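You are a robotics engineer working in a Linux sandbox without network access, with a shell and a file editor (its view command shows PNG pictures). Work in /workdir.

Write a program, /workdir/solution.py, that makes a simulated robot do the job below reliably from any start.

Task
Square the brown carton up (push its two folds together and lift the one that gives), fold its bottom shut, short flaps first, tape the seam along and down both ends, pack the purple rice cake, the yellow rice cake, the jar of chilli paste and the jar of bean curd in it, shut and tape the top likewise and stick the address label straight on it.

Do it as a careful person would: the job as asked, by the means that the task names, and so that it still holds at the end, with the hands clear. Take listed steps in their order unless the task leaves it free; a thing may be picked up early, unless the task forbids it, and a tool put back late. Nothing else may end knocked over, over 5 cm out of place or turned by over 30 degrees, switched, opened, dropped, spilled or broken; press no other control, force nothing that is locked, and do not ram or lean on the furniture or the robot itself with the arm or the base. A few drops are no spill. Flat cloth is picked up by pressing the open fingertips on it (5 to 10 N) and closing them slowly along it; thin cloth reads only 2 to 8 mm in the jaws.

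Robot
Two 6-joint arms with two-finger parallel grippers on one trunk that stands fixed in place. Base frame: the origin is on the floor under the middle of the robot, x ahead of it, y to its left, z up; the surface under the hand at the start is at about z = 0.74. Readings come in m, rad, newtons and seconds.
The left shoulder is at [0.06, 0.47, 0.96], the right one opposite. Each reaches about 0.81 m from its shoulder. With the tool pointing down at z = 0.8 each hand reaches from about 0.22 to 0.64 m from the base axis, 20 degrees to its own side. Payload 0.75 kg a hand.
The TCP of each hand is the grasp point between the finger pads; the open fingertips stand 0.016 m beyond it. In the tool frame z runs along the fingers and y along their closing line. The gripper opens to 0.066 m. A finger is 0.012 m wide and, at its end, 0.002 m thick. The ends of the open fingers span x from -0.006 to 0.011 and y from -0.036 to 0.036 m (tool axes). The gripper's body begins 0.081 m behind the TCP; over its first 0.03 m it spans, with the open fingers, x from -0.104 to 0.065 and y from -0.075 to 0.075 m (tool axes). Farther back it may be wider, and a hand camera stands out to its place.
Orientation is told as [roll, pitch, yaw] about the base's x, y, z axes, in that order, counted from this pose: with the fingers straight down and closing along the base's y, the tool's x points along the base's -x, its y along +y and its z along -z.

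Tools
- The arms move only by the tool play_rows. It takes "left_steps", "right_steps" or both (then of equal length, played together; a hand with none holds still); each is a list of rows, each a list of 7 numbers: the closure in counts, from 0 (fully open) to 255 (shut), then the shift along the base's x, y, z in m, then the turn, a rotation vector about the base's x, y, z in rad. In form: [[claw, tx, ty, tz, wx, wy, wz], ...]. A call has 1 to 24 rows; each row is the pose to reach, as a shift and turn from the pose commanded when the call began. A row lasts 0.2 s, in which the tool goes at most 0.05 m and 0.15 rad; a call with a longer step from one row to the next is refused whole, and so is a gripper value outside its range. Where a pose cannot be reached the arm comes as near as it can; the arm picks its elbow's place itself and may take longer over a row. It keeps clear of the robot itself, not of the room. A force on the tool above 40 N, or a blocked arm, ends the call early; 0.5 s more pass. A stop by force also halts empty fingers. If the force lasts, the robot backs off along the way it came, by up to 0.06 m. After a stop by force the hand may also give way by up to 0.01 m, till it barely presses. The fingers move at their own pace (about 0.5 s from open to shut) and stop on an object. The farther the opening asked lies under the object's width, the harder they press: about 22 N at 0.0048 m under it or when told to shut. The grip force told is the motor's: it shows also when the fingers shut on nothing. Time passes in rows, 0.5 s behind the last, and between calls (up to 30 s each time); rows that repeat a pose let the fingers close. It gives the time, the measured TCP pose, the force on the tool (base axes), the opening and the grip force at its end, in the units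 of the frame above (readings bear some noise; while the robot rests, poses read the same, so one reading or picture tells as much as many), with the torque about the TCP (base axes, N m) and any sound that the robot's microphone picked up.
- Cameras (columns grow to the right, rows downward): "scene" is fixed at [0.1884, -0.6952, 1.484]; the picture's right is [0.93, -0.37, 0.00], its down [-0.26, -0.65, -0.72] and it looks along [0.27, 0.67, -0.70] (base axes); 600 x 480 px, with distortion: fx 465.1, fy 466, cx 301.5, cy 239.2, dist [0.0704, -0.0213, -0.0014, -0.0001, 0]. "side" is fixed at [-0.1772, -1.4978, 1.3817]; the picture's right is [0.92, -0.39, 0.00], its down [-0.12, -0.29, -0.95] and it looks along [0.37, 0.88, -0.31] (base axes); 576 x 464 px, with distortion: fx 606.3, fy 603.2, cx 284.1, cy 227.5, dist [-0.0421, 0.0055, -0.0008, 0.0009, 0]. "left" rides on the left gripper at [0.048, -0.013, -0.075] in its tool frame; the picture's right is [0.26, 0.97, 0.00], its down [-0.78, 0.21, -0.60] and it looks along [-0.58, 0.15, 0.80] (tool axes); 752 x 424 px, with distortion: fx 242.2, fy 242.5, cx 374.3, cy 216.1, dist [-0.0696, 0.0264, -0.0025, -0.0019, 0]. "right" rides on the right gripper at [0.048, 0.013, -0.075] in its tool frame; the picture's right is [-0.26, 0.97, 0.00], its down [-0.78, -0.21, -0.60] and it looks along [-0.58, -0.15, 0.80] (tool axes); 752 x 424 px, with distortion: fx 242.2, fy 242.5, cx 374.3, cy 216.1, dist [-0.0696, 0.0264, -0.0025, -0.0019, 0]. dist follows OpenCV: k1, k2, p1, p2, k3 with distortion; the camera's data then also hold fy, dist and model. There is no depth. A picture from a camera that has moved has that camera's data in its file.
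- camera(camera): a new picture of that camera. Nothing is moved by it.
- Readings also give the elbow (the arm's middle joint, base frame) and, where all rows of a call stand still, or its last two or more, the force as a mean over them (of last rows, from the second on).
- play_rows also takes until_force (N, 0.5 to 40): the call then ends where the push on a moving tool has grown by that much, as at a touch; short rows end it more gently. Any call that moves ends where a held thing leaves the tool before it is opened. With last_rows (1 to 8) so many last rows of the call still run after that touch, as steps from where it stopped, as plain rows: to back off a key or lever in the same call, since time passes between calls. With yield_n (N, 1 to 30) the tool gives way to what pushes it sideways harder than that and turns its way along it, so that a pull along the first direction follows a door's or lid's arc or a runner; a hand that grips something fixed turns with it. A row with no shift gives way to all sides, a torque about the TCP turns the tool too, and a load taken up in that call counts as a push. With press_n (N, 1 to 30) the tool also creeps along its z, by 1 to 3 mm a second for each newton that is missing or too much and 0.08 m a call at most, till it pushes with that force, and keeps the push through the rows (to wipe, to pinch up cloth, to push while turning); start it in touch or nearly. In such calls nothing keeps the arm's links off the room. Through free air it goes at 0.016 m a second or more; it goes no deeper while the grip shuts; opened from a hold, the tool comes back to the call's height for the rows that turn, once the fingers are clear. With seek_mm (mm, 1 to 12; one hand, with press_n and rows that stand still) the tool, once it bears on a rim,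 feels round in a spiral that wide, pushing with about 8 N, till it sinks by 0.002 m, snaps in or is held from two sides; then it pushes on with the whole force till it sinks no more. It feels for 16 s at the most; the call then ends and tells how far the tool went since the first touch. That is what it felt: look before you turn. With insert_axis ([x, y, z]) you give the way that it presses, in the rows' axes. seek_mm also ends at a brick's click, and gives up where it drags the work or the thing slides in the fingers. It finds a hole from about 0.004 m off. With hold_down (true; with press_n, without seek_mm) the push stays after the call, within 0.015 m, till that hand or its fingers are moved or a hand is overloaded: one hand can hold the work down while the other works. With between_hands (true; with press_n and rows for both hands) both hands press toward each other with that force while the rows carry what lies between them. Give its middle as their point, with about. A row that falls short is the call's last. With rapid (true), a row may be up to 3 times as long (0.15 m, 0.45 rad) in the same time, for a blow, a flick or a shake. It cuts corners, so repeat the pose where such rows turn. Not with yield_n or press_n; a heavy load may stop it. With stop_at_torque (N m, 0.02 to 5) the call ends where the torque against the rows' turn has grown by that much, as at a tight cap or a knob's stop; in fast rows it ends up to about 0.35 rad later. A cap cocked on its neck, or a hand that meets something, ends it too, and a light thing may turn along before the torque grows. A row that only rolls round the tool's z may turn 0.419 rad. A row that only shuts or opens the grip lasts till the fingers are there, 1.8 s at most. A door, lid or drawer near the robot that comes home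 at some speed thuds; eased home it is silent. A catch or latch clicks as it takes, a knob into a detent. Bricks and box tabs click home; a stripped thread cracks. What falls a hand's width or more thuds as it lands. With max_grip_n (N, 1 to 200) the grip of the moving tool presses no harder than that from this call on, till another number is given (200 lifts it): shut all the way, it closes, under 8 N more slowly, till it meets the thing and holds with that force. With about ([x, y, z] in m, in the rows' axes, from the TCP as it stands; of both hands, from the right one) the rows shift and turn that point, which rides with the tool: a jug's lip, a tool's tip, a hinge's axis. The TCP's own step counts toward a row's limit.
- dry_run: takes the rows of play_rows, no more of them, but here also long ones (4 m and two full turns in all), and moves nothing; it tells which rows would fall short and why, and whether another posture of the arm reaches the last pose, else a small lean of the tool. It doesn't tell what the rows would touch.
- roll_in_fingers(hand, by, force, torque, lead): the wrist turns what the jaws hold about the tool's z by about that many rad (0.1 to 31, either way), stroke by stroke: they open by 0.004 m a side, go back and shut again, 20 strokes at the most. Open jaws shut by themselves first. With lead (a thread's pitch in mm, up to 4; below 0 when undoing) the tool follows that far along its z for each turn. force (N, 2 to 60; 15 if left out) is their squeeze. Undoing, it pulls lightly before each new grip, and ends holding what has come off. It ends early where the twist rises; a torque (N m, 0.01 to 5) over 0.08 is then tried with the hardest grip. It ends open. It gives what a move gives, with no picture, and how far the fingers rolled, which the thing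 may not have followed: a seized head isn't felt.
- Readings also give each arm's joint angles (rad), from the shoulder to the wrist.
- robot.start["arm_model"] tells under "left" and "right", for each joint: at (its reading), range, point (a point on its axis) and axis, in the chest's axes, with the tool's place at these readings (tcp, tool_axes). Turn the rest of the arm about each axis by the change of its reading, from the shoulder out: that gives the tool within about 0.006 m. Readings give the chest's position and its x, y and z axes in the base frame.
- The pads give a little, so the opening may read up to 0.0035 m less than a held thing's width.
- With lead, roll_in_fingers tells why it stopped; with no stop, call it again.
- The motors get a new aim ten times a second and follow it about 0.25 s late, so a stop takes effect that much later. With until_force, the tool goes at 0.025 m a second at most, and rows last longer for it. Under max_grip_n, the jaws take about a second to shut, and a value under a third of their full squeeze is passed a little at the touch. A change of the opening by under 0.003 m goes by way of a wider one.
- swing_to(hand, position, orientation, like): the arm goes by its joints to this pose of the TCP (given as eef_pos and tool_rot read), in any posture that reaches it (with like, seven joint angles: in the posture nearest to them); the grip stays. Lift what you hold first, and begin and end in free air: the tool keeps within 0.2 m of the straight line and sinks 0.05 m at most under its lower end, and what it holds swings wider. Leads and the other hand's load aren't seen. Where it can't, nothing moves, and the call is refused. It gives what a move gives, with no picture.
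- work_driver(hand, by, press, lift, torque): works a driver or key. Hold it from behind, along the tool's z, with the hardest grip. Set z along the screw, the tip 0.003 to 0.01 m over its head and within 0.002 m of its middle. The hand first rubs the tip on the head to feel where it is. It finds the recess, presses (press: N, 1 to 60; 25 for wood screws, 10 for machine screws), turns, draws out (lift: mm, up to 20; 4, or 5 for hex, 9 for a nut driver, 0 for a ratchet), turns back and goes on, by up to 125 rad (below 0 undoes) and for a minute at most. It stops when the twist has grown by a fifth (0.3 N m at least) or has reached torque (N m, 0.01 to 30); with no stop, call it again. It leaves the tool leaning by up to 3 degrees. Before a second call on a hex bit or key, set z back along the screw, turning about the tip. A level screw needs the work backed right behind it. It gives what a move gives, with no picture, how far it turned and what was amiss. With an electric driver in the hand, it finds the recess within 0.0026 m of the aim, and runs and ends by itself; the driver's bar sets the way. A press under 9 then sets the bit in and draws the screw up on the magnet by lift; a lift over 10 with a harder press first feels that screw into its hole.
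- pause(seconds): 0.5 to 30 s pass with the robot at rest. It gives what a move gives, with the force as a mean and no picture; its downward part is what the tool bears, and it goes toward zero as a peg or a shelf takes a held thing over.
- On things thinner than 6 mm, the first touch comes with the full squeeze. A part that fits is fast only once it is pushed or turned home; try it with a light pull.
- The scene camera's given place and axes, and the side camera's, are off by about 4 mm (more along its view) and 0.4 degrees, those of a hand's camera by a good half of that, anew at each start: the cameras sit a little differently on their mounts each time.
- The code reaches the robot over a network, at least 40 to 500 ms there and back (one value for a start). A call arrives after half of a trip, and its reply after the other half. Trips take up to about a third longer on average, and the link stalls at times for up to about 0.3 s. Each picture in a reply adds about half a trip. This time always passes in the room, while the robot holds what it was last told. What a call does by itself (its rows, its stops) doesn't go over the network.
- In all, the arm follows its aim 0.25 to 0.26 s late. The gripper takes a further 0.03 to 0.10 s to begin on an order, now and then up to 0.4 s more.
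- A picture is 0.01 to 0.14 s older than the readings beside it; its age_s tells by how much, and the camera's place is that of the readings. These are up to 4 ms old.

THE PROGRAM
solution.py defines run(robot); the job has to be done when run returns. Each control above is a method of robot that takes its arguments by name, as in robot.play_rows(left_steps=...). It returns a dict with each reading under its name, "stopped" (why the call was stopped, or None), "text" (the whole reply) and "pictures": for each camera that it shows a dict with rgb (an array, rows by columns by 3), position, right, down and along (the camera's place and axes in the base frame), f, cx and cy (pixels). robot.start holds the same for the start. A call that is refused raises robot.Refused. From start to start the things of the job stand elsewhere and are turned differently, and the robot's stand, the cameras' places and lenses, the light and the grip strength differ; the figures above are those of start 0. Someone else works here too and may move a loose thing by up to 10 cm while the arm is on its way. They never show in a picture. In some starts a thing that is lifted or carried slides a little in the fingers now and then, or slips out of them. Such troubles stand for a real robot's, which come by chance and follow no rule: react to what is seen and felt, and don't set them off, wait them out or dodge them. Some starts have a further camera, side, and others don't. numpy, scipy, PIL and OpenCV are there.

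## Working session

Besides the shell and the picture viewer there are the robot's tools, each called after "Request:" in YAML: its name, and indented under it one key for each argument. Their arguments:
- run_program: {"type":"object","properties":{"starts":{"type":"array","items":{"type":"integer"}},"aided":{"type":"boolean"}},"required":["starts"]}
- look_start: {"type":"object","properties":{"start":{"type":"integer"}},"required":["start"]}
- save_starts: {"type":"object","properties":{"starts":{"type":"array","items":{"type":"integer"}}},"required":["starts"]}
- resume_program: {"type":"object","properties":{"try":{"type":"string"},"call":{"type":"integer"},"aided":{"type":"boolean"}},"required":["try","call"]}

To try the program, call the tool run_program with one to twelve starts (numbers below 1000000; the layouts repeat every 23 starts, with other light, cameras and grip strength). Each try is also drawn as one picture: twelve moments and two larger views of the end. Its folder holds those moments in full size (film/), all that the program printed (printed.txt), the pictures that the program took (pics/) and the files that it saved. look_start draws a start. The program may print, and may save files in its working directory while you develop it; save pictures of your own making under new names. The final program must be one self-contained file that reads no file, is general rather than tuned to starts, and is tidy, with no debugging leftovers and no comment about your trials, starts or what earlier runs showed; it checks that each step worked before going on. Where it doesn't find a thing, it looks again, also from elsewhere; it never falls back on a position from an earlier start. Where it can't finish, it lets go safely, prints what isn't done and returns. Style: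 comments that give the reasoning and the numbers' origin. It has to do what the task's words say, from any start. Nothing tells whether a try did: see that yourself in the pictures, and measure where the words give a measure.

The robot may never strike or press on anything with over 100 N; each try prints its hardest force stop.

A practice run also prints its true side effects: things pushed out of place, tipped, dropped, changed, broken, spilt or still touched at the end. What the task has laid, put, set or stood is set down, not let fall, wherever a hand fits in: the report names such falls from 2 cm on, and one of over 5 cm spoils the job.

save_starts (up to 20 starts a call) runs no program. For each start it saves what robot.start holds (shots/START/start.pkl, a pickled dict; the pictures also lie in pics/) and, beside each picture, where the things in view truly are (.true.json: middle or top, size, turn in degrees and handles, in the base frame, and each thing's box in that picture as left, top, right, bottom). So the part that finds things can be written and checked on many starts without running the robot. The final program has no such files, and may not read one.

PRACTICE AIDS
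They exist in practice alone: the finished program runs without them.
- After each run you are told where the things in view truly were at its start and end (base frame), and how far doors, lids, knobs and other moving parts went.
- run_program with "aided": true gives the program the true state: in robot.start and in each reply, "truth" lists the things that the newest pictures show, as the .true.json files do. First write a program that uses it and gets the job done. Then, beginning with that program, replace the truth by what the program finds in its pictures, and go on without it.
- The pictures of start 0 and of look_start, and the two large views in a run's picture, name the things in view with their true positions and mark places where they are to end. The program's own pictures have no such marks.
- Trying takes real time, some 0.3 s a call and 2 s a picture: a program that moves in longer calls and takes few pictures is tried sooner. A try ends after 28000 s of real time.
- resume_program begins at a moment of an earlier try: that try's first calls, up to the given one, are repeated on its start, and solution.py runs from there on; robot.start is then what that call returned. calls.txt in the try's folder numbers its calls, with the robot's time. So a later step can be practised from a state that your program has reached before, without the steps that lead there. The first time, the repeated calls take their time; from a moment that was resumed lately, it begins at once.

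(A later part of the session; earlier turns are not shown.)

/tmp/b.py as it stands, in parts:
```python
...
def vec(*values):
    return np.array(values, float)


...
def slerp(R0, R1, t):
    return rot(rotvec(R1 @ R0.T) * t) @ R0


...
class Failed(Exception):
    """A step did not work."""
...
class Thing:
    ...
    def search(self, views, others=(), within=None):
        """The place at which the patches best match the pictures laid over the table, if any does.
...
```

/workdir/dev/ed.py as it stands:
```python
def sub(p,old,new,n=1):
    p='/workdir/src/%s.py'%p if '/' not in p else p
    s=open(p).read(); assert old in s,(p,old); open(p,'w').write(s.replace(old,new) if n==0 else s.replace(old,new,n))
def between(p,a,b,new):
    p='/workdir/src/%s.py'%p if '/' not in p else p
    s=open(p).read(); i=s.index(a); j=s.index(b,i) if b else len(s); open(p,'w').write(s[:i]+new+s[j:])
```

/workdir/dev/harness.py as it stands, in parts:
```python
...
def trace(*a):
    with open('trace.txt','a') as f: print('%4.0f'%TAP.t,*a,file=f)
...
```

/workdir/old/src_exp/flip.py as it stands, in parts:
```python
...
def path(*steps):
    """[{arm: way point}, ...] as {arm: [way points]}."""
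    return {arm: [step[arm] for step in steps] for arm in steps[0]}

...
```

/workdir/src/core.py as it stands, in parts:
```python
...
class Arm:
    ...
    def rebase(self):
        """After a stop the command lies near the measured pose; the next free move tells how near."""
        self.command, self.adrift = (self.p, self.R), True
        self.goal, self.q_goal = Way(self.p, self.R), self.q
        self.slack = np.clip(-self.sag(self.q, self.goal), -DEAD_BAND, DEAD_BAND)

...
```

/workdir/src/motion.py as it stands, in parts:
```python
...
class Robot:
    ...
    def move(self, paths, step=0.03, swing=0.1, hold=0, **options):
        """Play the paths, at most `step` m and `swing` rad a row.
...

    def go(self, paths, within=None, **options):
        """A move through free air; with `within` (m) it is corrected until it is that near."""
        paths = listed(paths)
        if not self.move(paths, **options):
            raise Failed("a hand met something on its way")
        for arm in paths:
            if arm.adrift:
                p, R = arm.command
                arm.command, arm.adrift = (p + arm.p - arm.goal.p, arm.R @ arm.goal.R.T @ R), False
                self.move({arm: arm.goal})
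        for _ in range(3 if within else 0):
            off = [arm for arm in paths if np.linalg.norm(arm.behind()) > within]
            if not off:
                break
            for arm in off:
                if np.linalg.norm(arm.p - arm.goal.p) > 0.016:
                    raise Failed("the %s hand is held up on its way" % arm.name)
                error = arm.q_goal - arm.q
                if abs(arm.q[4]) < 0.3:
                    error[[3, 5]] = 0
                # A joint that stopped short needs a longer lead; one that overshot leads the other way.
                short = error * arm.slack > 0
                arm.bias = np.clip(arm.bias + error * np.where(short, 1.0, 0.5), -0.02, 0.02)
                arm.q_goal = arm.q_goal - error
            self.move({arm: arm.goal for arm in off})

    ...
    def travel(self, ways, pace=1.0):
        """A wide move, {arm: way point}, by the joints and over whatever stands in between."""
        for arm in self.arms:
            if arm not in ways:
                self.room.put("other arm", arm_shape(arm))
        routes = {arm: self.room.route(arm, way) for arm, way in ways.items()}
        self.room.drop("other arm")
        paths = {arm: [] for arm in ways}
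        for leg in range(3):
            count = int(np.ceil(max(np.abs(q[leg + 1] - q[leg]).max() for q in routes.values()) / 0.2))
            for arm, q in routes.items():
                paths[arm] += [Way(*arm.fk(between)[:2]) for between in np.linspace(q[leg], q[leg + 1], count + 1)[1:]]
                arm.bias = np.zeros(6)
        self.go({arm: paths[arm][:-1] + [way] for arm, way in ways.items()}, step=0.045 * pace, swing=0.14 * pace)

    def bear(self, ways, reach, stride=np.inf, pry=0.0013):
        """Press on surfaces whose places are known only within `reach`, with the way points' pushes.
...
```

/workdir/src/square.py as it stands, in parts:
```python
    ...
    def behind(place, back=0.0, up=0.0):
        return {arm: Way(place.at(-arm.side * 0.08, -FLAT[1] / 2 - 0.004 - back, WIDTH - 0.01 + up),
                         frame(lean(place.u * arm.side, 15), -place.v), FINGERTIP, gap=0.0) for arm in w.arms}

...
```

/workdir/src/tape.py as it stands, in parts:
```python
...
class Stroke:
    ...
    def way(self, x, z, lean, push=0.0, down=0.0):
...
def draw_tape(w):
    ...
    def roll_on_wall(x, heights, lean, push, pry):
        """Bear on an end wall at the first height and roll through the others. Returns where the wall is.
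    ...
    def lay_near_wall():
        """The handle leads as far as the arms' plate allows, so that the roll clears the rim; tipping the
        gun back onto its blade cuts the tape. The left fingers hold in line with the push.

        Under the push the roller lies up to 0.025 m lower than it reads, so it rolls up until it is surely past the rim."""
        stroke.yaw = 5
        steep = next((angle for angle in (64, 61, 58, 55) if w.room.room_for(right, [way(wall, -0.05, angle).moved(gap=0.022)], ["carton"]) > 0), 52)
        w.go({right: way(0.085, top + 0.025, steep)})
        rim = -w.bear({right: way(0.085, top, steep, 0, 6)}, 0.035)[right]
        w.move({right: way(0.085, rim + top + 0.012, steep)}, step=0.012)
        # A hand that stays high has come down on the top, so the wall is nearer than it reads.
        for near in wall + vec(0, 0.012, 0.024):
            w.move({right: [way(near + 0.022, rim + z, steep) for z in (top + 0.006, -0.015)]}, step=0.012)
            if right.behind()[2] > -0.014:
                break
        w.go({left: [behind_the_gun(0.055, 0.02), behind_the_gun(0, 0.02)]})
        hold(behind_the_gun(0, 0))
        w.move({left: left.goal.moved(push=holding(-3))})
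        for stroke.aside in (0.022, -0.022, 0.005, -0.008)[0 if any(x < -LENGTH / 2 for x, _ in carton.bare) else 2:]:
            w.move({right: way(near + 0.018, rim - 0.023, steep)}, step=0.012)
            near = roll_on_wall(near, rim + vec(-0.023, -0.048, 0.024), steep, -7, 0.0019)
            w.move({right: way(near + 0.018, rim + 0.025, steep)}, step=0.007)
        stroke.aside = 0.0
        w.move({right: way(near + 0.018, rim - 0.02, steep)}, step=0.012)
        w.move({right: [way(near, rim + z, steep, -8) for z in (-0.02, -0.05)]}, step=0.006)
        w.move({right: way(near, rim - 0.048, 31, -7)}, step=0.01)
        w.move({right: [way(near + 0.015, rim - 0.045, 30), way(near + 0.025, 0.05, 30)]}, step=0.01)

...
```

```bash
cd /workdir; cat > /tmp/corr.py <<'E'
import glob,re,numpy as np
for f in sorted(glob.glob('runs/09[678]_start*/trace.txt')):
    al=[];rows=[];near=False;pitch=[]
    for l in open(f):
        if 'on carton align' in l and 'None' not in l: al.append([float(x) for x in re.findall(r'-?\d+\.\d*',l.split('[')[1])])
        if 'lay_near_wall' in l: near=True
        m=re.search(r'(\w+):(\d+) r p(\S+) e(\S+) F(\S+) w(\S+) g(\d+)',l)
        if near and m and m[1]=='roll_on_wall': rows.append((m[2],[int(x) for x in m[4].split(',')],[int(x) for x in m[5].split(',')],float(m[6]),int(m[7])))
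        if re.match(r'\s*\d+ bare ',l):
            if rows and al:
                last=max(r[0] for r in rows); ups=[r for r in rows if r[0]==last]; a=np.array(al)
                bears=[rows[i-1] for i,r in enumerate(rows) if r[0]==last]
                print(f[5:17].replace('start','').split('/')[0].ljust(8),'g%d'%rows[0][4],'yaw %3.0f pitch %3.0f roll %3.0f dy %3.0f'%(*np.degrees([a[:,5].mean(),a[:,4].mean(),a[:,3].sum()]),a[:,1].sum()*1e3),'w',*['%.1f'%r[3] for r in bears],'F',*['%d'%np.hypot(*r[2][:2]) for r in bears],'jump',*['%d'%np.hypot(*r[1][:2]) for r in ups],l.split('bare')[1].strip().replace("'",''))
            al=[];rows=[];near=False
E
python3 /tmp/corr.py
```

```text
097_79   g33 yaw   1 pitch   2 roll  -0 dy  -2 w 22.0 22.6 F 10 12 jump 33 32 []
097_79   g33 yaw  -1 pitch  -0 roll  -3 dy -15 w 22.0 23.0 F 9 10 jump 38 38 []
097_80   g31 yaw  -0 pitch   1 roll  -2 dy -11 w 22.8 22.4 F 13 12 jump 14 31 [-122,-12, -122,-30, -122,-46]
097_80   g31 yaw  -1 pitch   1 roll  -1 dy  -1 w 23.1 22.8 22.8 23.0 F 4 13 13 13 jump 26 26 29 30 []
097_80   g31 yaw  -1 pitch   1 roll  -3 dy -15 w 23.4 22.8 F 11 12 jump 16 15 []
097_81   g33 yaw  -1 pitch  -1 roll  -3 dy -15 w 23.0 23.7 F 12 13 jump 36 37 [122,-12]
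097_81   g33 yaw  -1 pitch  -1 roll  -1 dy  -3 w 23.2 22.8 F 11 12 jump 33 33 []
097_81   g34 yaw  -2 pitch  -0 roll  -6 dy -20 w 23.7 23.6 F 10 12 jump 44 37 []
097_82   g33 yaw   2 pitch  -3 roll  -3 dy   3 w 22.1 22.9 F 11 13 jump 35 34 []
097_82   g33 yaw   2 pitch  -3 roll  -0 dy  20 w 22.7 23.4 F 7 6 jump 46 47 []
097_83   g33 yaw  -2 pitch   0 roll  -1 dy  -7 w 22.2 22.9 F 9 12 jump 5 2 []
097_83   g33 yaw   1 pitch   1 roll  -2 dy -10 w 23.4 24.0 F 6 5 jump 17 20 []
097_84   g25 yaw  -1 pitch   1 roll  -2 dy  -7 w 23.5 24.2 F 10 13 jump 5 1 []
097_84   g25 yaw  -1 pitch   1 roll  -3 dy  -4 w 23.2 24.0 F 11 12 jump 44 45 []
097_85   g20 yaw  -3 pitch  -1 roll  -7 dy -29 w 24.0 26.4 F 8 10 jump 20 10 [-122,-12]
097_85   g20 yaw  -2 pitch  -1 roll  -4 dy -20 w 23.7 25.1 27.1 27.6 F 8 10 11 10 jump 32 8 4 2 []
097_85   g20 yaw  -1 pitch  -1 roll  -9 dy -39 w 23.7 26.0 F 6 8 jump 35 14 [-122,-12, -122,-30]
097_85   g20 yaw  -0 pitch  -1 roll  -3 dy -15 w 23.7 24.8 26.9 27.6 F 9 10 11 11 jump 38 18 3 1 []
097_86   g33 yaw   1 pitch  -2 roll  -3 dy  -8 w 22.2 22.9 F 11 12 jump 34 23 []
097_86   g33 yaw   1 pitch  -3 roll  -2 dy   0 w 22.5 22.7 F 11 13 jump 40 40 []
097_87   g33 yaw  -2 pitch   1 roll  -2 dy -12 w 22.1 23.2 F 12 13 jump 12 7 []
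097_87   g33 yaw  -2 pitch   1 roll  -7 dy -25 w 22.5 23.1 F 11 12 jump 43 43 []
097_88   g22 yaw  -1 pitch  -2 roll  -6 dy -25 w 23.9 25.2 F 10 11 jump 19 5 []
097_88   g21 yaw  -0 pitch  -2 roll  -7 dy -24 w 23.6 26.0 F 8 10 jump 40 8 [-122,-12, 122,-12, 122,-30]
097_88   g22 yaw   0 pitch  -2 roll  -6 dy -21 w 23.8 25.6 26.3 27.0 F 8 10 10 10 jump 34 5 3 2 []
097_94   g33 yaw  -2 pitch   3 roll  -2 dy -10 w 21.6 21.7 F 11 10 jump 7 4 [-122,-12, -122,-30, -122,-46]
097_94   g33 yaw  -2 pitch   4 roll  -3 dy -10 w 22.0 22.7 22.7 22.7 F 9 13 14 14 jump 40 39 41 39 []
097_94   g32 yaw  -1 pitch   2 roll  -5 dy -20 w 23.1 23.2 F 12 12 jump 38 38 []
098_112  g33 yaw  -0 pitch  -2 roll  -1 dy -12 w 21.8 22.6 F 12 12 jump 26 31 []
098_112  g33 yaw   3 pitch  -2 roll  -3 dy -19 w 22.9 22.6 F 12 12 jump 39 41 []
098_117  g34 yaw  -0 pitch   3 roll  -1 dy  -6 w 23.2 22.8 F 14 4 jump 35 31 []
098_117  g33 yaw  -1 pitch   4 roll  -4 dy -19 w 23.6 23.6 F 13 14 jump 41 39 []
098_90   g23 yaw  -1 pitch   3 roll  -5 dy -20 w 25.2 26.0 F 11 10 jump 1 1 []
098_90   g23 yaw  -2 pitch   2 roll  -2 dy -11 w 24.3 25.1 F 11 11 jump 4 4 []
098_91   g32 yaw  -1 pitch   2 roll  -4 dy -22 w 23.3 23.6 F 10 12 jump 34 33 []
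098_91   g31 yaw  -1 pitch   2 roll  -4 dy -20 w 23.4 23.5 F 9 10 jump 41 40 []
098_92   g26 yaw  -1 pitch   1 roll  -3 dy -11 w 24.5 24.7 F 12 5 jump 2 1 []
098_92   g27 yaw  -1 pitch   2 roll  -6 dy -18 w 24.0 24.7 F 10 10 jump 2 1 []
098_93   g22 yaw  -4 pitch   4 roll  -5 dy -30 w 26.0 26.0 F 9 8 jump 12 12 [-122,-12, -122,-30, -122,-46]
098_93   g22 yaw  -5 pitch   4 roll  -4 dy -24 w 24.9 25.7 26.4 26.5 F 8 9 9 10 jump 15 5 7 6 [-122,-12, -122,-30, -122,-46]
098_93   g22 yaw  -4 pitch   4 roll  -4 dy -28 w 24.1 25.7 26.0 25.9 F 8 8 9 10 jump 18 10 9 10 [-122,-12, -122,-30, -122,-46]
098_93   g21 yaw  -5 pitch   4 roll  -3 dy -23 w 23.8 26.2 26.3 26.5 F 10 9 11 11 jump 15 5 5 8 [-122,-12]
098_93   g22 yaw  -5 pitch   4 roll  -6 dy -35 w 24.3 26.5 25.5 26.0 F 8 11 11 10 jump 19 7 9 11 [-122,-12]
098_93   g22 yaw  -5 pitch   4 roll  -3 dy -19 w 24.1 25.4 24.9 26.0 F 10 10 9 10 jump 14 5 7 7 [-122,-12]
098_95   g27 yaw   0 pitch   0 roll   3 dy   6 w 23.0 24.5 F 13 4 jump 6 2 []
098_95   g26 yaw   0 pitch   1 roll  -4 dy -19 w 24.0 24.1 F 11 6 jump 3 2 []
098_96   g32 yaw  -2 pitch  -2 roll  -6 dy -20 w 22.6 23.9 F 10 11 jump 33 32 []
098_96   g32 yaw  -0 pitch  -2 roll  -1 dy  -1 w 23.4 23.8 F 6 14 jump 37 38 []
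098_97   g32 yaw   1 pitch  -2 roll  -1 dy   2 w 23.1 22.8 F 12 3 jump 2 2 []
098_97   g31 yaw   1 pitch  -2 roll  -2 dy   6 w 22.9 23.4 F 13 13 jump 41 30 []
098_98   g33 yaw  -2 pitch   4 roll  -2 dy -14 w 23.6 23.6 F 12 5 jump 6 7 []
098_98   g33 yaw  -2 pitch   5 roll   1 dy   1 w 22.8 22.5 F 6 12 jump 39 37 []
098_99   g32 yaw  -3 pitch   0 roll  -2 dy  -9 w 23.0 23.6 F 10 12 jump 33 32 []
098_99   g34 yaw  -1 pitch   1 roll  -3 dy  -7 w 23.1 23.4 F 13 12 jump 44 43 []
```

```bash
cd /workdir; python3 dev/show.py 098_93 | tr ' ' '\n' | grep l | tr '\n' ' '; sed -n 10,40p src/room.py
```

```text
000l 002l 006l 011l 026l 041l 065l 069l 105l 134l 142l 159l 163l 176l 187l 200l 212l 234l 248l 260l 274l 297l 306l 310l 329l 335l 380l 384l 392l 421l 424l 445l 451l 517l 521l 529l 559l 564l 584l 590l 657l 661l 669l 696l 699l 719l 725l 790l 794l 802l 832l 835l 855l 861l 927l 931l 939l 974l 980l 1004l 1010l 1074l 1078l LABEL, FEEDER = vec(0.114, 0.076, 0.001), vec(0.12, 0.112, 0.075)
# The gun's frame: x from the handle to the roller, y toward the blade, z up as it lies; the origin is
# in the middle of its outline, GUN_HEIGHT over the table.
GUN_HEIGHT = 0.029
HANDLE, ROLL, ROLLER, ROLLER_RADIUS = vec(-0.087, -0.0175, 0), vec(0.036, 0.0075, 0), vec(0.1415, -0.0505, 0), 0.012


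class Place:
    """A spot on the table with axes: u along the thing, v across it to the left."""

    def __init__(self, x, y, yaw):
        self.values, self.yaw = vec(x, y, yaw), yaw
        self.centre, self.axes = vec(x, y, TABLE), turn(Z, yaw)
        self.u, self.v = self.axes.T[:2]

    def at(self, u=0.0, v=0.0, z=0.0):
        return self.centre + self.axes @ vec(u, v, z)

    def local(self, points):
        return (points - self.centre) @ self.axes

    def moved(self, u=0.0, v=0.0, yaw=0.0):
        return Place(*self.at(u, v)[:2], self.yaw + yaw)

    def toward(self, other, t):
        return Place(*self.values + (other.values - self.values) * t)

    def near(self, other, distance, degrees):
        return np.linalg.norm(self.centre - other.centre) < distance and abs(wrap(self.yaw - other.yaw, 180)) < degrees

    def box(self, size, u=0.0, v=0.0, z=0.0):
```

```bash
cd /workdir; python3 dev/show.py 098_93 384 521 661 794 931 1078 -s 0.62; ls -la pics/t.png
```

```text
(526, 1398, 3)
-rw-r--r-- 1 agent agent 820686 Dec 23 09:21 pics/t.png
```

View /workdir/pics/t.png

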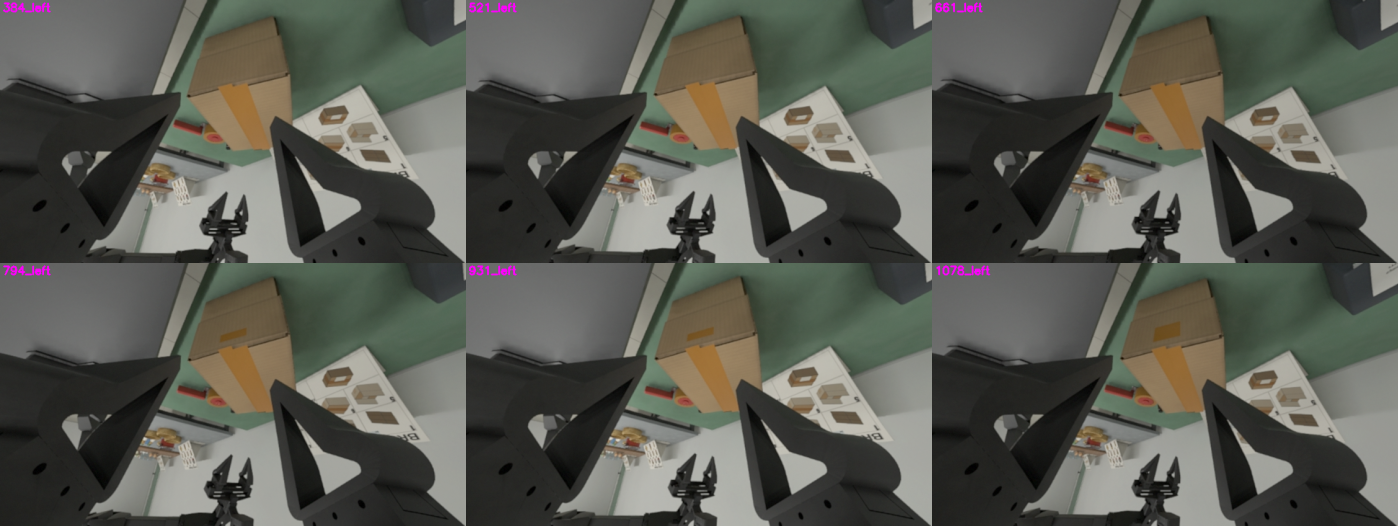

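```bash
cd /workdir; awk '$1>=535 && $1<=600' runs/098_start98/trace.txt | cut -c1-150; sed -n 1945,1952p solution.py; grep -h "roll_over:1949" runs/098_start*/trace.txt | cut -c1-140; awk '$1>=660 && $1<=720' runs/098_start97/trace.txt | cut -c1-130 | head -24
```

```text
 536 #302 stand_back:1131 l p384,-72,928 e0,4,-9 F1,-1,1 w66.0 | r p385,-77,937 e0,-1,0 F0,0,-1 w65.8
 536 #305 carton fit_carton:1165 [ 0.384 -0.064] [-30.   5.  90.  90.  83.  92.] 315/0.74
 536 #305 carton fit_carton:1165 [ 0.384 -0.064] [-30.   5.  90.  90.  83.  92.] 302/0.86
 540 #306 bare_spots:2381 l p280,-3,935 e0,1,-2 F2,-2,1 w66.0 | r p489,-128,935 e2,-3,-2 F-3,-1,-1 w65.8
 540 bare []
 540 done taping the bottom @309
 550 #311 roll_over:1944 l p451,49,951 e0,-1,-1 F0,0,1 w66.0 | r p320,-175,949 e1,-1,-3 F0,0,1 w0.0
 551 #312 roll_over:1945 l p438,27,851 e0,0,-1 F0,0,0 w66.0 | r p332,-153,851 e0,-1,-1 F-1,-2,1 w0.0
 553 #313 roll_over:1946 l p430,16,851 e0,1,-1 F1,18,5 w66.0 | r p345,-144,853 e5,-5,1 F-9,-17,8 w0.0
 563 #315 roll_over:1948 l p449,53,872 e0,0,2 F5,9,6 w66.0 | r p361,-106,868 e7,-8,-2 F-3,-13,2 w0.0
 564 ! roll_over:1949 stopped in row 6 (left hand): the force on the tool passed its limit at 40 N (the readings are from after the stop); the command
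 564 #316 roll_over:1949 l p459,63,871 e0,0,0 F-1,0,0 w66.0 | r p358,-128,828 e0,0,0 F1,1,-2 w0.0
 566 #317 roll_over:1950 l p474,84,877 e5,-3,12 F0,0,-2 w66.0 | r p335,-130,876 e2,3,11 F1,1,-2 w0.0
 567 #318 roll_over:1950 l p474,85,873 e4,-1,8 F4,-2,-2 w66.0
 567 #319 roll_over:1950 r p334,-133,873 e2,0,8 F1,0,2 w0.0
 576 #321 stand_back:1131 l p402,-24,876 e2,1,1 F3,-1,2 w66.0 | r p404,-26,875 e4,-1,1 F-1,-2,-1 w66.0
 576 #324 carton turn_over:1960 [ 0.441 -0.05 ] [-35.   0.  -2. -27.  -3.   2.] 313/0.84
 576 #324 carton turn_over:1961 [ 0.419 -0.077] [-32.] 249/0.66
 576 #324 carton fit_carton:1165 [ 0.441 -0.044] [-34.  -2.  -1.   0.  -2.   1.] 447/0.83
 587 #325 drag_by_flap:1788 r p420,-134,982 e4,1,3 F-3,-2,0 w39.5
 588 #326 drag_by_flap:1789 r p420,-134,921 e4,-1,3 F0,1,2 w39.5
 589 #327 drag_by_flap:1789 r p418,-134,915 e1,-1,-4 F3,2,-1 w39.5
 590 #328 drag_by_flap:1789 r p416,-134,916 e-1,-1,-3 F2,1,0 w39.5
 590 #329 drag_by_flap:1789 r p417,-132,921 e0,1,2 F4,3,-1 w39.5
 592 #330 drag_by_flap:1790 r p417,-132,921 e0,1,2 F3,2,0 w2.3
 594 #331 drag_by_flap:1791 r p388,-117,921 e2,-1,3 F4,3,0 w2.3
 595 #332 drag_by_flap:1792 r p386,-115,921 e0,1,2 F4,3,-1 w40.2
 597 #333 drag_by_flap:1793 r p386,-115,982 e0,3,3 F1,0,-1 w40.2
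    w.go(clamp(0, 0, 0.015), within=0.002)
    w.move(clamp(0), step=0.005)
    w.expect(place=w.plan.packing, rim=UPRIGHT, short=(0, 0), long=(0, 0))
    w.move([clamp(t, up=0.045 + 0.07 * abs(cos_sin(180 * t)[1]) ** 0.5) for t in (0, 0.05, *np.arange(1, 11) / 10)], step=0.015)
    w.move(clamp(1, up=-0.002), step=0.008)
    w.go([clamp(1, 0, 0.02), clamp(1, 0, 0.04, 0.04)])


 551 #317 roll_over:1949 l p448,53,823 e-1,0,0 F6,7,2 w65.6 | r p349,-95,823 e-4,4,0 F-8,-8,3 w0.0
 785 #385 roll_over:1949 l p445,-15,818 e1,3,-5 F6,8,-1 w65.9 | r p333,-158,823 e0,0,0 F-6,-10,4 w0.1
 578 #316 roll_over:1949 l p455,57,825 e6,5,2 F6,11,3 w66.2 | r p350,-97,821 e-4,1,-2 F-8,-11,2 w0.0
 638 #322 roll_over:1949 l p444,53,819 e-5,0,-4 F4,10,0 w66.0 | r p361,-99,828 e7,0,5 F-5,-10,7 w0.0
 597 #326 roll_over:1949 l p452,55,826 e3,2,3 F4,10,5 w65.9 | r p353,-100,822 e-1,-1,-1 F-8,-13,2 w0.0
 612 #303 roll_over:1949 l p451,55,824 e3,2,1 F7,10,2 w66.0 | r p353,-98,822 e-1,1,-1 F-8,-12,3 w0.0
 724 #406 roll_over:1949 l p452,56,829 e3,3,6 F5,10,4 w65.8 | r p357,-95,832 e3,4,9 F-8,-11,8 w0.0
 572 #324 roll_over:1949 l p452,56,827 e3,3,4 F6,11,5 w66.1 | r p350,-96,824 e-4,3,1 F-10,-14,6 w0.0
 564 ! roll_over:1949 stopped in row 6 (left hand): the force on the tool passed its limit at 40 N (the readings are from after the stop); t
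 564 #316 roll_over:1949 l p459,63,871 e0,0,0 F-1,0,0 w66.0 | r p358,-128,828 e0,0,0 F1,1,-2 w0.0
 693 #373 roll_over:1949 l p456,56,833 e7,3,10 F6,12,10 w65.8 | r p357,-97,830 e3,2,7 F-11,-18,13 w0.1
 660 #364 put_in:1997 l p383,-1,982 e0,-1,-3 F0,-2,-1 w62.3
 665 #365 pick:1354 l p390,384,838 e-2,3,-3 F0,0,2 w66.0
 665 #366 find jar of chilli paste [ 0.42   0.362 -1.292] 133/1.00 jar_shape
 666 #367 pick:1365 l p400,380,823 e0,3,-1 F-2,0,1 w66.0
 667 #368 pick:1365 l p401,376,824 e1,-1,0 F-2,2,1 w66.0
 668 #369 pick:1366 l p420,361,780 e0,-1,0 F-1,1,1 w66.0
 670 #370 pick:1367 l p420,361,779 e0,-1,-1 F-3,0,1 w51.3
 671 #371 pick:1372 l p421,360,829 e1,-3,-1 F-1,1,-3 w51.3 g32
 674 ! put_in:1984 stopped in row 10 (left hand): the held thing left the tool; the commanded pose is now the measured one
 674 (put_in:1984) the left hand lost what it held
 674 #372 put_in:1984 l p462,254,967 e0,0,0 F3,0,0 w0.0
 675 #373 withdraw:826 l p462,254,968 e-1,0,1 F3,-2,-1 w30.0
 677 #374 withdraw:826 l p447,271,1082 e0,-1,11 F0,0,-2 w30.0
 678 #375 withdraw:826 r p297,-402,1079 e0,0,0 F0,1,-2 w65.9
 680 #376 withdraw:826 r p298,-400,1191 e1,1,2 F-3,-1,-2 w65.9
 681 #377 rest:1135 r p300,-398,1085 e1,2,5 F2,0,1 w65.9
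 682 #378 rest:1135 r p299,-399,1082 e-1,1,2 F1,0,1 w65.9
 684 #379 pick:1354 l p438,278,853 e0,-2,13 F0,-1,1 w66.0
 685 #380 pick:1354 l p435,282,837 e-3,3,-4 F-1,1,1 w66.0
 685 #381 find jar of chilli paste NOT FOUND
 688 #382 find_again:1124 l p464,256,740 e2,3,0 F0,0,-2 w66.0
 688 #384 find jar of chilli paste [0.402 0.341 1.393] 149/1.00 jar_shape
 692 #385 pick:1354 l p374,364,839 e-1,1,-2 F0,0,1 w66.0
 692 #386 find jar of chilli paste [0.416 0.336 0.935] 151/1.00 jar_shape
```

```bash
cd /workdir; ls runs/098_start98; sed -n 313,318p runs/098_start98/calls.txt | cut -c1-400; grep -n "adrift" src/*.py dev/*.py
```

```text
calls.txt
film
film.png
marks_built.pkl
pics
printed.txt
solution.py
trace.txt
313 552.6 s play_rows
314 557.7 s play_rows
315 562.7 s play_rows
316 564.5 s play_rows
317 565.9 s play_rows
318 566.6 s play_rows
src/core.py:135:        self.slack, self.adrift = np.zeros(6), False
src/core.py:157:        self.command, self.adrift = (self.p, self.R), True
src/motion.py:84:            if arm.adrift:
src/motion.py:86:                arm.command, arm.adrift = (p + arm.p - arm.goal.p, arm.R @ arm.goal.R.T @ R), False
```

```bash
cd /workdir; python3 - <<'E'
import sys; sys.path.insert(0,'dev')
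from ed import *
sub('core','self.slack, self.adrift = np.zeros(6), False','self.slack, self.doubt = np.zeros(6), 0.0')
sub('core','''        """After a stop the command lies near the measured pose; the next free move tells how near."""
        self.command, self.adrift = (self.p, self.R), True''','''        """After a stop the command lies near the measured pose; the next free moves tell how near."""
        self.command, self.doubt = (self.p, self.R), 1.0''')
sub('motion','''    def go(self, paths, within=None, **options):''','''    def settle(self, arms):
        """Put a part of each hand's error down to its doubtful command; a smaller part each time, as the friction is in it too."""
        for arm in arms:
            p, R = arm.command
            arm.command = p + (arm.p - arm.goal.p) * arm.doubt, slerp(np.eye(3), arm.R @ arm.goal.R.T, arm.doubt) @ R
            arm.doubt *= 0.75
            self.move({arm: arm.goal})

    def go(self, paths, within=None, **options):''')
between('motion','''        for arm in paths:
            if arm.adrift:''','''        for _ in range(3 if within else 0):''','''        self.settle([arm for arm in paths if arm.doubt == 1])
''')
sub('motion','''                    raise Failed("the %s hand is held up on its way" % arm.name)''','''                    arm.doubt = max(arm.doubt, 0.6)
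                    raise Failed("the %s hand is held up on its way" % arm.name)''')
sub('motion','''step=0.045 * pace, swing=0.14 * pace)
''','''step=0.045 * pace, swing=0.14 * pace)
        self.settle([arm for arm in ways if arm.doubt > 0.2])
''')
sub('tape','''            near = roll_on_wall(near, rim + vec(-0.023, -0.048, 0.024), steep, -7, 0.0019)
            w.move({right: way(near + 0.018, rim + 0.025, steep)}, step=0.007)
''','''            high = rim + 0.024
            near = roll_on_wall(near, (rim - 0.023, rim - 0.048, high), steep, -7, 0.0019)
            while -right.behind() @ u < 0.022 and high < rim + 0.066:
                high += 0.012
                w.move({right: way(near, high, steep, -7)}, step=0.005)
            w.move({right: way(near + 0.018, high + 0.001, steep)}, step=0.007)
''')
sub('tape','''        Under the push the roller lies up to 0.025 m lower than it reads, so it rolls up until it is surely past the rim."""''',
'''        Under the push the gun sags in the fingers, so the roller lies lower than it reads; it is rolled up until
        the hand gives way over the rim, by some 0.035 m."""''')
E
sed -n '/def settle/,/def bear/p' src/motion.py; head -30 runs/098_start106/trace.txt | cut -c1-130; sed -n '/def survey/,/^    def /p' src/eyes.py
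```

```text
    def settle(self, arms):
        """Put a part of each hand's error down to its doubtful command; a smaller part each time, as the friction is in it too."""
        for arm in arms:
            p, R = arm.command
            arm.command = p + (arm.p - arm.goal.p) * arm.doubt, slerp(np.eye(3), arm.R @ arm.goal.R.T, arm.doubt) @ R
            arm.doubt *= 0.75
            self.move({arm: arm.goal})

    def go(self, paths, within=None, **options):
        """A move through free air; with `within` (m) it is corrected until it is that near."""
        paths = listed(paths)
        if not self.move(paths, **options):
            raise Failed("a hand met something on its way")
        self.settle([arm for arm in paths if arm.doubt == 1])
        for _ in range(3 if within else 0):
            off = [arm for arm in paths if np.linalg.norm(arm.behind()) > within]
            if not off:
                break
            for arm in off:
                if np.linalg.norm(arm.p - arm.goal.p) > 0.016:
                    arm.doubt = max(arm.doubt, 0.6)
                    raise Failed("the %s hand is held up on its way" % arm.name)
                error = arm.q_goal - arm.q
                if abs(arm.q[4]) < 0.3:
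                    error[[3, 5]] = 0
                # A joint that stopped short needs a longer lead; one that overshot leads the other way.
                short = error * arm.slack > 0
                arm.bias = np.clip(arm.bias + error * np.where(short, 1.0, 0.5), -0.02, 0.02)
                arm.q_goal = arm.q_goal - error
            self.move({arm: arm.goal for arm in off})

    def grip(self, arm, gap, **options):
        self.move({arm: arm.goal.moved(gap=gap)}, hold=2, **options)

    def travel(self, ways, pace=1.0):
        """A wide move, {arm: way point}, by the joints and over whatever stands in between."""
        for arm in self.arms:
            if arm not in ways:
                self.room.put("other arm", arm_shape(arm))
        routes = {arm: self.room.route(arm, way) for arm, way in ways.items()}
        self.room.drop("other arm")
        paths = {arm: [] for arm in ways}
        for leg in range(3):
            count = int(np.ceil(max(np.abs(q[leg + 1] - q[leg]).max() for q in routes.values()) / 0.2))
            for arm, q in routes.items():
                paths[arm] += [Way(*arm.fk(between)[:2]) for between in np.linspace(q[leg], q[leg + 1], count + 1)[1:]]
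                arm.bias = np.zeros(6)
        self.go({arm: paths[arm][:-1] + [way] for arm, way in ways.items()}, step=0.045 * pace, swing=0.14 * pace)
        self.settle([arm for arm in ways if arm.doubt > 0.2])

    def bear(self, ways, reach, stride=np.inf, pry=0.0013):
   2 #1 survey:1094 l p270,159,1130 e0,-1,0 F0,-2,-1 w65.8 | r p270,-163,1130 e-1,-3,0 F0,0,-1 w66.0
   6 #4 survey:1094 l p331,370,1128 e1,0,-2 F2,-1,2 w65.8 | r p331,-371,1128 e1,-1,-1 F2,1,1 w66.0
   6 #7 find flat carton [   0.352   -0.187 -100.229] 576/0.77 flat_shape
   6 #7 find tape gun [ 0.5   -0.521  0.417] 461/0.93 0
   6 #7 find purple rice cake [0.299 0.105 7.816] 795/0.99 cake_shape
   6 #7 find yellow rice cake NOT FOUND
   6 #7 find jar of chilli paste [ 0.329  0.211 -1.011] 315/1.00 jar_shape
   6 #7 find jar of bean curd [0.611 0.035 0.437] 211/1.00 jar_shape
   6 #7 find label feeder NOT FOUND
  15 #8 survey:1094 l p419,252,1131 e-1,2,1 F-4,2,-2 w65.8 | r p417,-251,1129 e-3,-1,-1 F-4,-2,-3 w66.0
  15 #10 find flat carton [  0.346  -0.183 -98.443] 756/0.74 flat_shape
  15 #10 find tape gun [ 0.501 -0.517  0.888] 601/0.92 0
  15 #10 find purple rice cake [ 0.293  0.119 11.658] 942/0.91 cake_shape
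  15 #10 find yellow rice cake NOT FOUND
  15 #10 find jar of chilli paste [ 0.326  0.226 -3.906] 479/0.90 jar_shape
  15 #10 find jar of bean curd [ 0.605  0.04  -0.744] 211/1.00 jar_shape
  15 #10 find label feeder [ 0.548  0.171 23.448] 623/0.74 feeder_shape
  24 #11 survey:1094 l p300,149,1127 e0,-1,-3 F2,-4,2 w65.8 | r p299,-149,1129 e-1,1,-1 F1,3,2 w66.0
  24 #14 find flat carton [  0.346  -0.179 -98.878] 1046/0.74 flat_shape
  24 #14 find tape gun [ 0.499 -0.519  0.592] 825/0.88 0
  24 #14 find purple rice cake [ 0.294  0.12  11.48 ] 989/0.90 cake_shape
  24 #14 find yellow rice cake NOT FOUND
  24 #14 find jar of chilli paste [ 0.328  0.227 -6.646] 545/0.87 jar_shape
  24 #14 find jar of bean curd [ 0.608  0.051 -1.312] 354/0.95 jar_shape
  24 #14 find label feeder [ 0.545  0.177 22.833] 898/0.70 feeder_shape
  36 #15 survey:1094 l p399,449,1128 e-1,-1,-2 F2,0,2 w65.8 | r p399,-452,1129 e-1,-2,-1 F3,0,2 w66.0
  36 #17 find flat carton [  0.34   -0.184 -98.88 ] 1074/0.67 flat_shape
  36 #17 find tape gun [ 0.483 -0.514  1.288] 834/0.79 0
  36 #17 find purple rice cake [ 0.279  0.115 11.365] 1148/0.80 cake_shape
  36 #17 find yellow rice cake NOT FOUND
    def survey(self):
        """Look over the table, from further poses until everything has been found."""
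        views = [View(self.robot.start["pictures"]["scene"], self.casts["scene"])]
        for count, (x, y, pitch, yaw) in enumerate(((0.27, 0.16, -3, -15), (0.33, 0.37, -3, -20), (0.42, 0.25, -12, 0),
                                                    (0.3, 0.15, 10, 30), (0.4, 0.45, 15, -45))):
            self.travel({arm: Way(vec(x, y * arm.side, 1.13), turn(Z, yaw * arm.side) @ turn(Y, -pitch) @ DOWN, gap=FULL_OPENING)
                         for arm in self.arms})
            views += [self.view(arm.name, arm) for arm in self.arms]
            views += [self.view("scene")] if count % 2 else []
            fit = count and self.find(self.flat, views)
            if not fit:
                continue
            # The large carton shows how each camera is off, so the small things agree between the pictures.
            aligned = [fit.corrected(view) for view in views]
            self.scene_error = fit.errors.get("scene", self.scene_error)
            for thing in self.things.values():
                if thing is not self.flat:
                    self.note(thing, None)
            # The leaflet only has to be kept clear of, and may stand out of sight.
            self.note(self.leaflet, self.leaflet.search(aligned, self.alike(self.leaflet)))
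            if all([self.find(thing, aligned) for thing in (self.gun, *self.goods, self.feeder)]):
                green = blobs(grow(np.any([view.sample(view.shows(GREEN), GRID, False) for view in aligned], axis=0), -2), 1000)
                self.table = ConvexHull(GRID[np.any(green, axis=0)][:, :2]).equations
                return
        raise Failed("not everything was found on the table")

    def on_table(self, points):
```

```bash
cd /workdir; grep -E "find (flat|yellow)|everything|done find" runs/098_start106/trace.txt | head -32 | cut -c1-120; sed -n '/    def find(/,/^    def see_carton/p' src/eyes.py | head -70; sed -n '/    def search(/,/^    def fall/p' src/eyes.py | head -70
```

```text
   6 #7 find flat carton [   0.352   -0.187 -100.229] 576/0.77 flat_shape
   6 #7 find yellow rice cake NOT FOUND
  15 #10 find flat carton [  0.346  -0.183 -98.443] 756/0.74 flat_shape
  15 #10 find yellow rice cake NOT FOUND
  24 #14 find flat carton [  0.346  -0.179 -98.878] 1046/0.74 flat_shape
  24 #14 find yellow rice cake NOT FOUND
  36 #17 find flat carton [  0.34   -0.184 -98.88 ] 1074/0.67 flat_shape
  36 #17 find yellow rice cake NOT FOUND
  36 (survey:1113) not everything was found on the table
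  60 #28 find flat carton [   0.352   -0.187 -100.275] 595/0.78 flat_shape
  60 #28 find yellow rice cake NOT FOUND
  69 #31 find flat carton [  0.344  -0.183 -98.296] 756/0.74 flat_shape
  69 #31 find yellow rice cake NOT FOUND
  79 #35 find flat carton [  0.346  -0.179 -98.685] 1051/0.74 flat_shape
  79 #35 find yellow rice cake NOT FOUND
  92 #38 find flat carton [  0.341  -0.184 -98.676] 1077/0.67 flat_shape
  92 #38 find yellow rice cake NOT FOUND
  92 (survey:1113) not everything was found on the table
 116 #49 find flat carton [   0.351   -0.186 -100.011] 554/0.78 flat_shape
 116 #49 find yellow rice cake NOT FOUND
 125 #52 find flat carton [  0.347  -0.182 -97.82 ] 731/0.75 flat_shape
 125 #52 find yellow rice cake [ 0.398  0.31  50.976] 774/0.92 cake_shape
 125 done finding the things @52
 235 #107 find flat carton [  0.45   -0.134 -88.489] 445/0.99 flat_shape
 240 #111 find flat carton [  0.452  -0.141 -88.486] 422/0.91 flat_shape
    def find(self, thing, views, within=None, trusted=None):
        """Search the pictures for the thing and fit its outline. Returns the fit, or None if it doesn't show."""
        others = self.alike(thing)
        starts = [thing.search(views, others, within)]
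        # The yellow jar can pass for a cake's end; the true cake then is the next best match and has the longer outline.
        if starts[0] and thing.name == "yellow rice cake" and not within:
            starts.append(thing.search(views, others + thing.shape(starts[0])))
        # From close by, glare and print may mislead the search.
        if trusted:
            starts.append(thing.place)
        starts = [place for place in starts if place]
        fit = starts and thing.fit(views, starts, others, trusted)
        # A small round outline fits much that is no jar, and a part of the gun fits several of its poses.
        enough = 0.82 if thing.shape is jar_shape else 0.75 if thing is self.gun and thing.fell else 0.5
        if not fit or fit.support < 25 or fit.agreement < enough:
            return None
        self.note(thing, Place(*fit.values))
        return fit

    def survey(self):
        """Look over the table, from further poses until everything has been found."""
        views = [View(self.robot.start["pictures"]["scene"], self.casts["scene"])]
        for count, (x, y, pitch, yaw) in enumerate(((0.27, 0.16, -3, -15), (0.33, 0.37, -3, -20), (0.42, 0.25, -12, 0),
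                                                    (0.3, 0.15, 10, 30), (0.4, 0.45, 15, -45))):
            self.travel({arm: Way(vec(x, y * arm.side, 1.13), turn(Z, yaw * arm.side) @ turn(Y, -pitch) @ DOWN, gap=FULL_OPENING)
                         for arm in self.arms})
            views += [self.view(arm.name, arm) for arm in self.arms]
            views += [self.view("scene")] if count % 2 else []
            fit = count and self.find(self.flat, views)
            if not fit:
                continue
            # The large carton shows how each camera is off, so the small things agree between the pictures.
            aligned = [fit.corrected(view) for view in views]
            self.scene_error = fit.errors.get("scene", self.scene_error)
            for thing in self.things.values():
                if thing is not self.flat:
                    self.note(thing, None)
            # The leaflet only has to be kept clear of, and may stand out of sight.
            self.note(self.leaflet, self.leaflet.search(aligned, self.alike(self.leaflet)))
            if all([self.find(thing, aligned) for thing in (self.gun, *self.goods, self.feeder)]):
                green = blobs(grow(np.any([view.sample(view.shows(GREEN), GRID, False) for view in aligned], axis=0), -2), 1000)
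                self.table = ConvexHull(GRID[np.any(green, axis=0)][:, :2]).equations
                return
        raise Failed("not everything was found on the table")

    def on_table(self, points):
        """How far the outermost point lies within the table's edge."""
        return -(points[:, :2] @ self.table[:, :2].T + self.table[:, 2]).max()

    def find_again(self, thing, arm):
        """Look for a thing that is not where it was: round its last place first, then over the whole table."""
        for x, y, within in ((*thing.place.centre[:2], 0.18), (0.4, 0.3 * arm.side, None), (0.55, 0.1 * arm.side, None),
                             (0.3, 0.05 * arm.side, None)):
            target = vec(np.clip(x, 0.3, 0.64), y, TABLE)
            self.travel({arm: self.gaze(arm, target, target - arm.shoulder, 5, 0.3)})
            if self.find(thing, self.look(arm), within):
                return
        raise Failed("the %s is nowhere to be seen" % thing.name)

    def stand_back(self, target):
        """Both hands go where their cameras see the target from either side; returns the pictures."""
        self.travel({arm: self.gaze(arm, target, X * 0.5 - Y * arm.side, 20, 0.27) for arm in self.arms})
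        return self.look(*self.arms)

    def rest(self, *arms):
        self.travel({arm: Way(vec(0.3, 0.4 * arm.side, 1.08), DOWN, gap=FULL_OPENING) for arm in arms})

    def best_fit(self, views, shape, guesses, spread, flap_ends=False):
        """The best fit of a shape of the carton from these guesses; if none serves, from wherever card shows."""
        gun = self.gun.shape(self.gun.place) if self.gun.place else ()
    def search(self, views, others=(), within=None):
        """The place at which the patches best match the pictures laid over the table, if any does.

        A pixel counts for a patch where it has the patch's colour, and against it where the table shows."""
        free = [~view.silhouette(others, 2) if others else True for view in views]
        maps = []
        for colours, height, _, _ in self.patches:
            votes = np.array([view.sample((view.shows(*colours) & clear) * 1 - (view.shows(GREEN) & (GREEN not in colours)),
                                          GRID + Z * height) for view, clear in zip(views, free)])
            voters = len(views) if GREEN in colours else np.maximum(np.abs(votes).sum(axis=0), 1)
            maps.append((votes.sum(axis=0) / voters).astype(np.float32))
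        near = np.linalg.norm(GRID - self.place.centre, axis=2) < within if within else True
        steps = np.arange(-66, 67) * CELL
        offsets = np.stack(np.meshgrid(steps, steps, 0.0, indexing="ij"), -1)[:, :, 0]
        best, place = 0.0, None
        for yaw in self.yaws:
            u, v, _ = np.moveaxis(offsets @ turn(Z, yaw), -1, 0)
            scores = []
            for evidence, (_, _, region, weight) in zip(maps, self.patches):
                kernel = region(u, v).astype(np.float32)
                scores.append(cv2.filter2D(evidence, -1, kernel / kernel.sum(), borderType=cv2.BORDER_CONSTANT) * weight)
            # The first patch has to be there: at least a quarter of it.
            score = np.where(near & (scores[0] > 0.25 * self.patches[0][3]), sum(scores), 0)
            if score.max() > best:
                best, place = score.max(), Place(*GRID.reshape(-1, 3)[score.argmax(), :2], yaw)
        return place

    def fit(self, views, starts, others=(), trusted=None):
        """The best of the fits that begin at these places."""
        fits = [Fit(lambda *values: self.face(Place(*values)), place.values, (0.02, 0.02, 15),
                    outlines_of(views, self.face(place), self.colours, others, self.convex, self.behind), trusted) for place in starts]
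        return max(fits, key=lambda fit: fit.support * fit.agreement ** 2)


def outlines_of(views, parts, colours, others=(), convex=False, behind=(GREEN,), slack=0.015, least=25):
    """In each picture the border of the coloured pieces that lie mostly where the parts are expected."""
    outlines = []
    for view in views:
        distance = np.linalg.norm(np.vstack(parts).mean(axis=0) - view.position)
        expected = view.silhouette(parts, slack * view.f / distance)
        mask = view.shows(*colours) & ~(view.silhouette(others, 2) if others else np.False_)
        # Closing joins across creases and gaps; opening takes off the fringes of other things.
        pieces = [piece for piece in blobs(grow(grow(grow(grow(mask, -1), 3), -4), 2), least)
                  if (piece & expected).sum() > 0.6 * piece.sum()]
        if pieces:
            mask = grow(np.any(pieces, axis=0), 1) & mask | np.any(pieces, axis=0)
            if convex:
                hull = cv2.convexHull(np.argwhere(mask)[:, ::-1].astype(np.int32))
                mask = cv2.fillConvexPoly(np.zeros(mask.shape, np.uint8), hull, 1) > 0
            outlines.append(view.outline(mask, behind))
    return outlines


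def flap_ends_in(views, parts):
    """In each picture the cut edges on large pieces of card near where the ends of the carton's flaps are expected."""
    edges = []
    for view in views:
        distance = np.linalg.norm(np.vstack(parts).mean(axis=0) - view.position)
        card = np.any(blobs(grow(grow(grow(view.shows(BROWN, ORANGE), 2), -8), 6), 1500), axis=0)
        within = card & view.silhouette([flap[1::2] for flap in parts[1:]], 0.04 * view.f / distance)
        if within.any():
            edges.append(view.cut_edges(within))
    return edges


def contrast_along(view, place, height, reach, slant):
    """The contrast on lines along a carton, 0.001 m apart and up to `reach` to either side; and the lines' points."""
    contrast = cv2.GaussianBlur(np.hypot(*np.gradient(view.light)), (0, 0), 1.5)
    u, v = np.meshgrid(np.linspace(-0.115, 0.035, 60), np.arange(-reach, reach + 0.0005, 0.001))
    points = place.centre + np.stack([u, v + slant * (u + 0.08), 0 * u + height], axis=-1) @ place.axes.T
```

```bash
cd /workdir; python3 dev/show.py 098_106 0:9 -s 0.6 -c 3 >/dev/null
```

```text
(no output)
```

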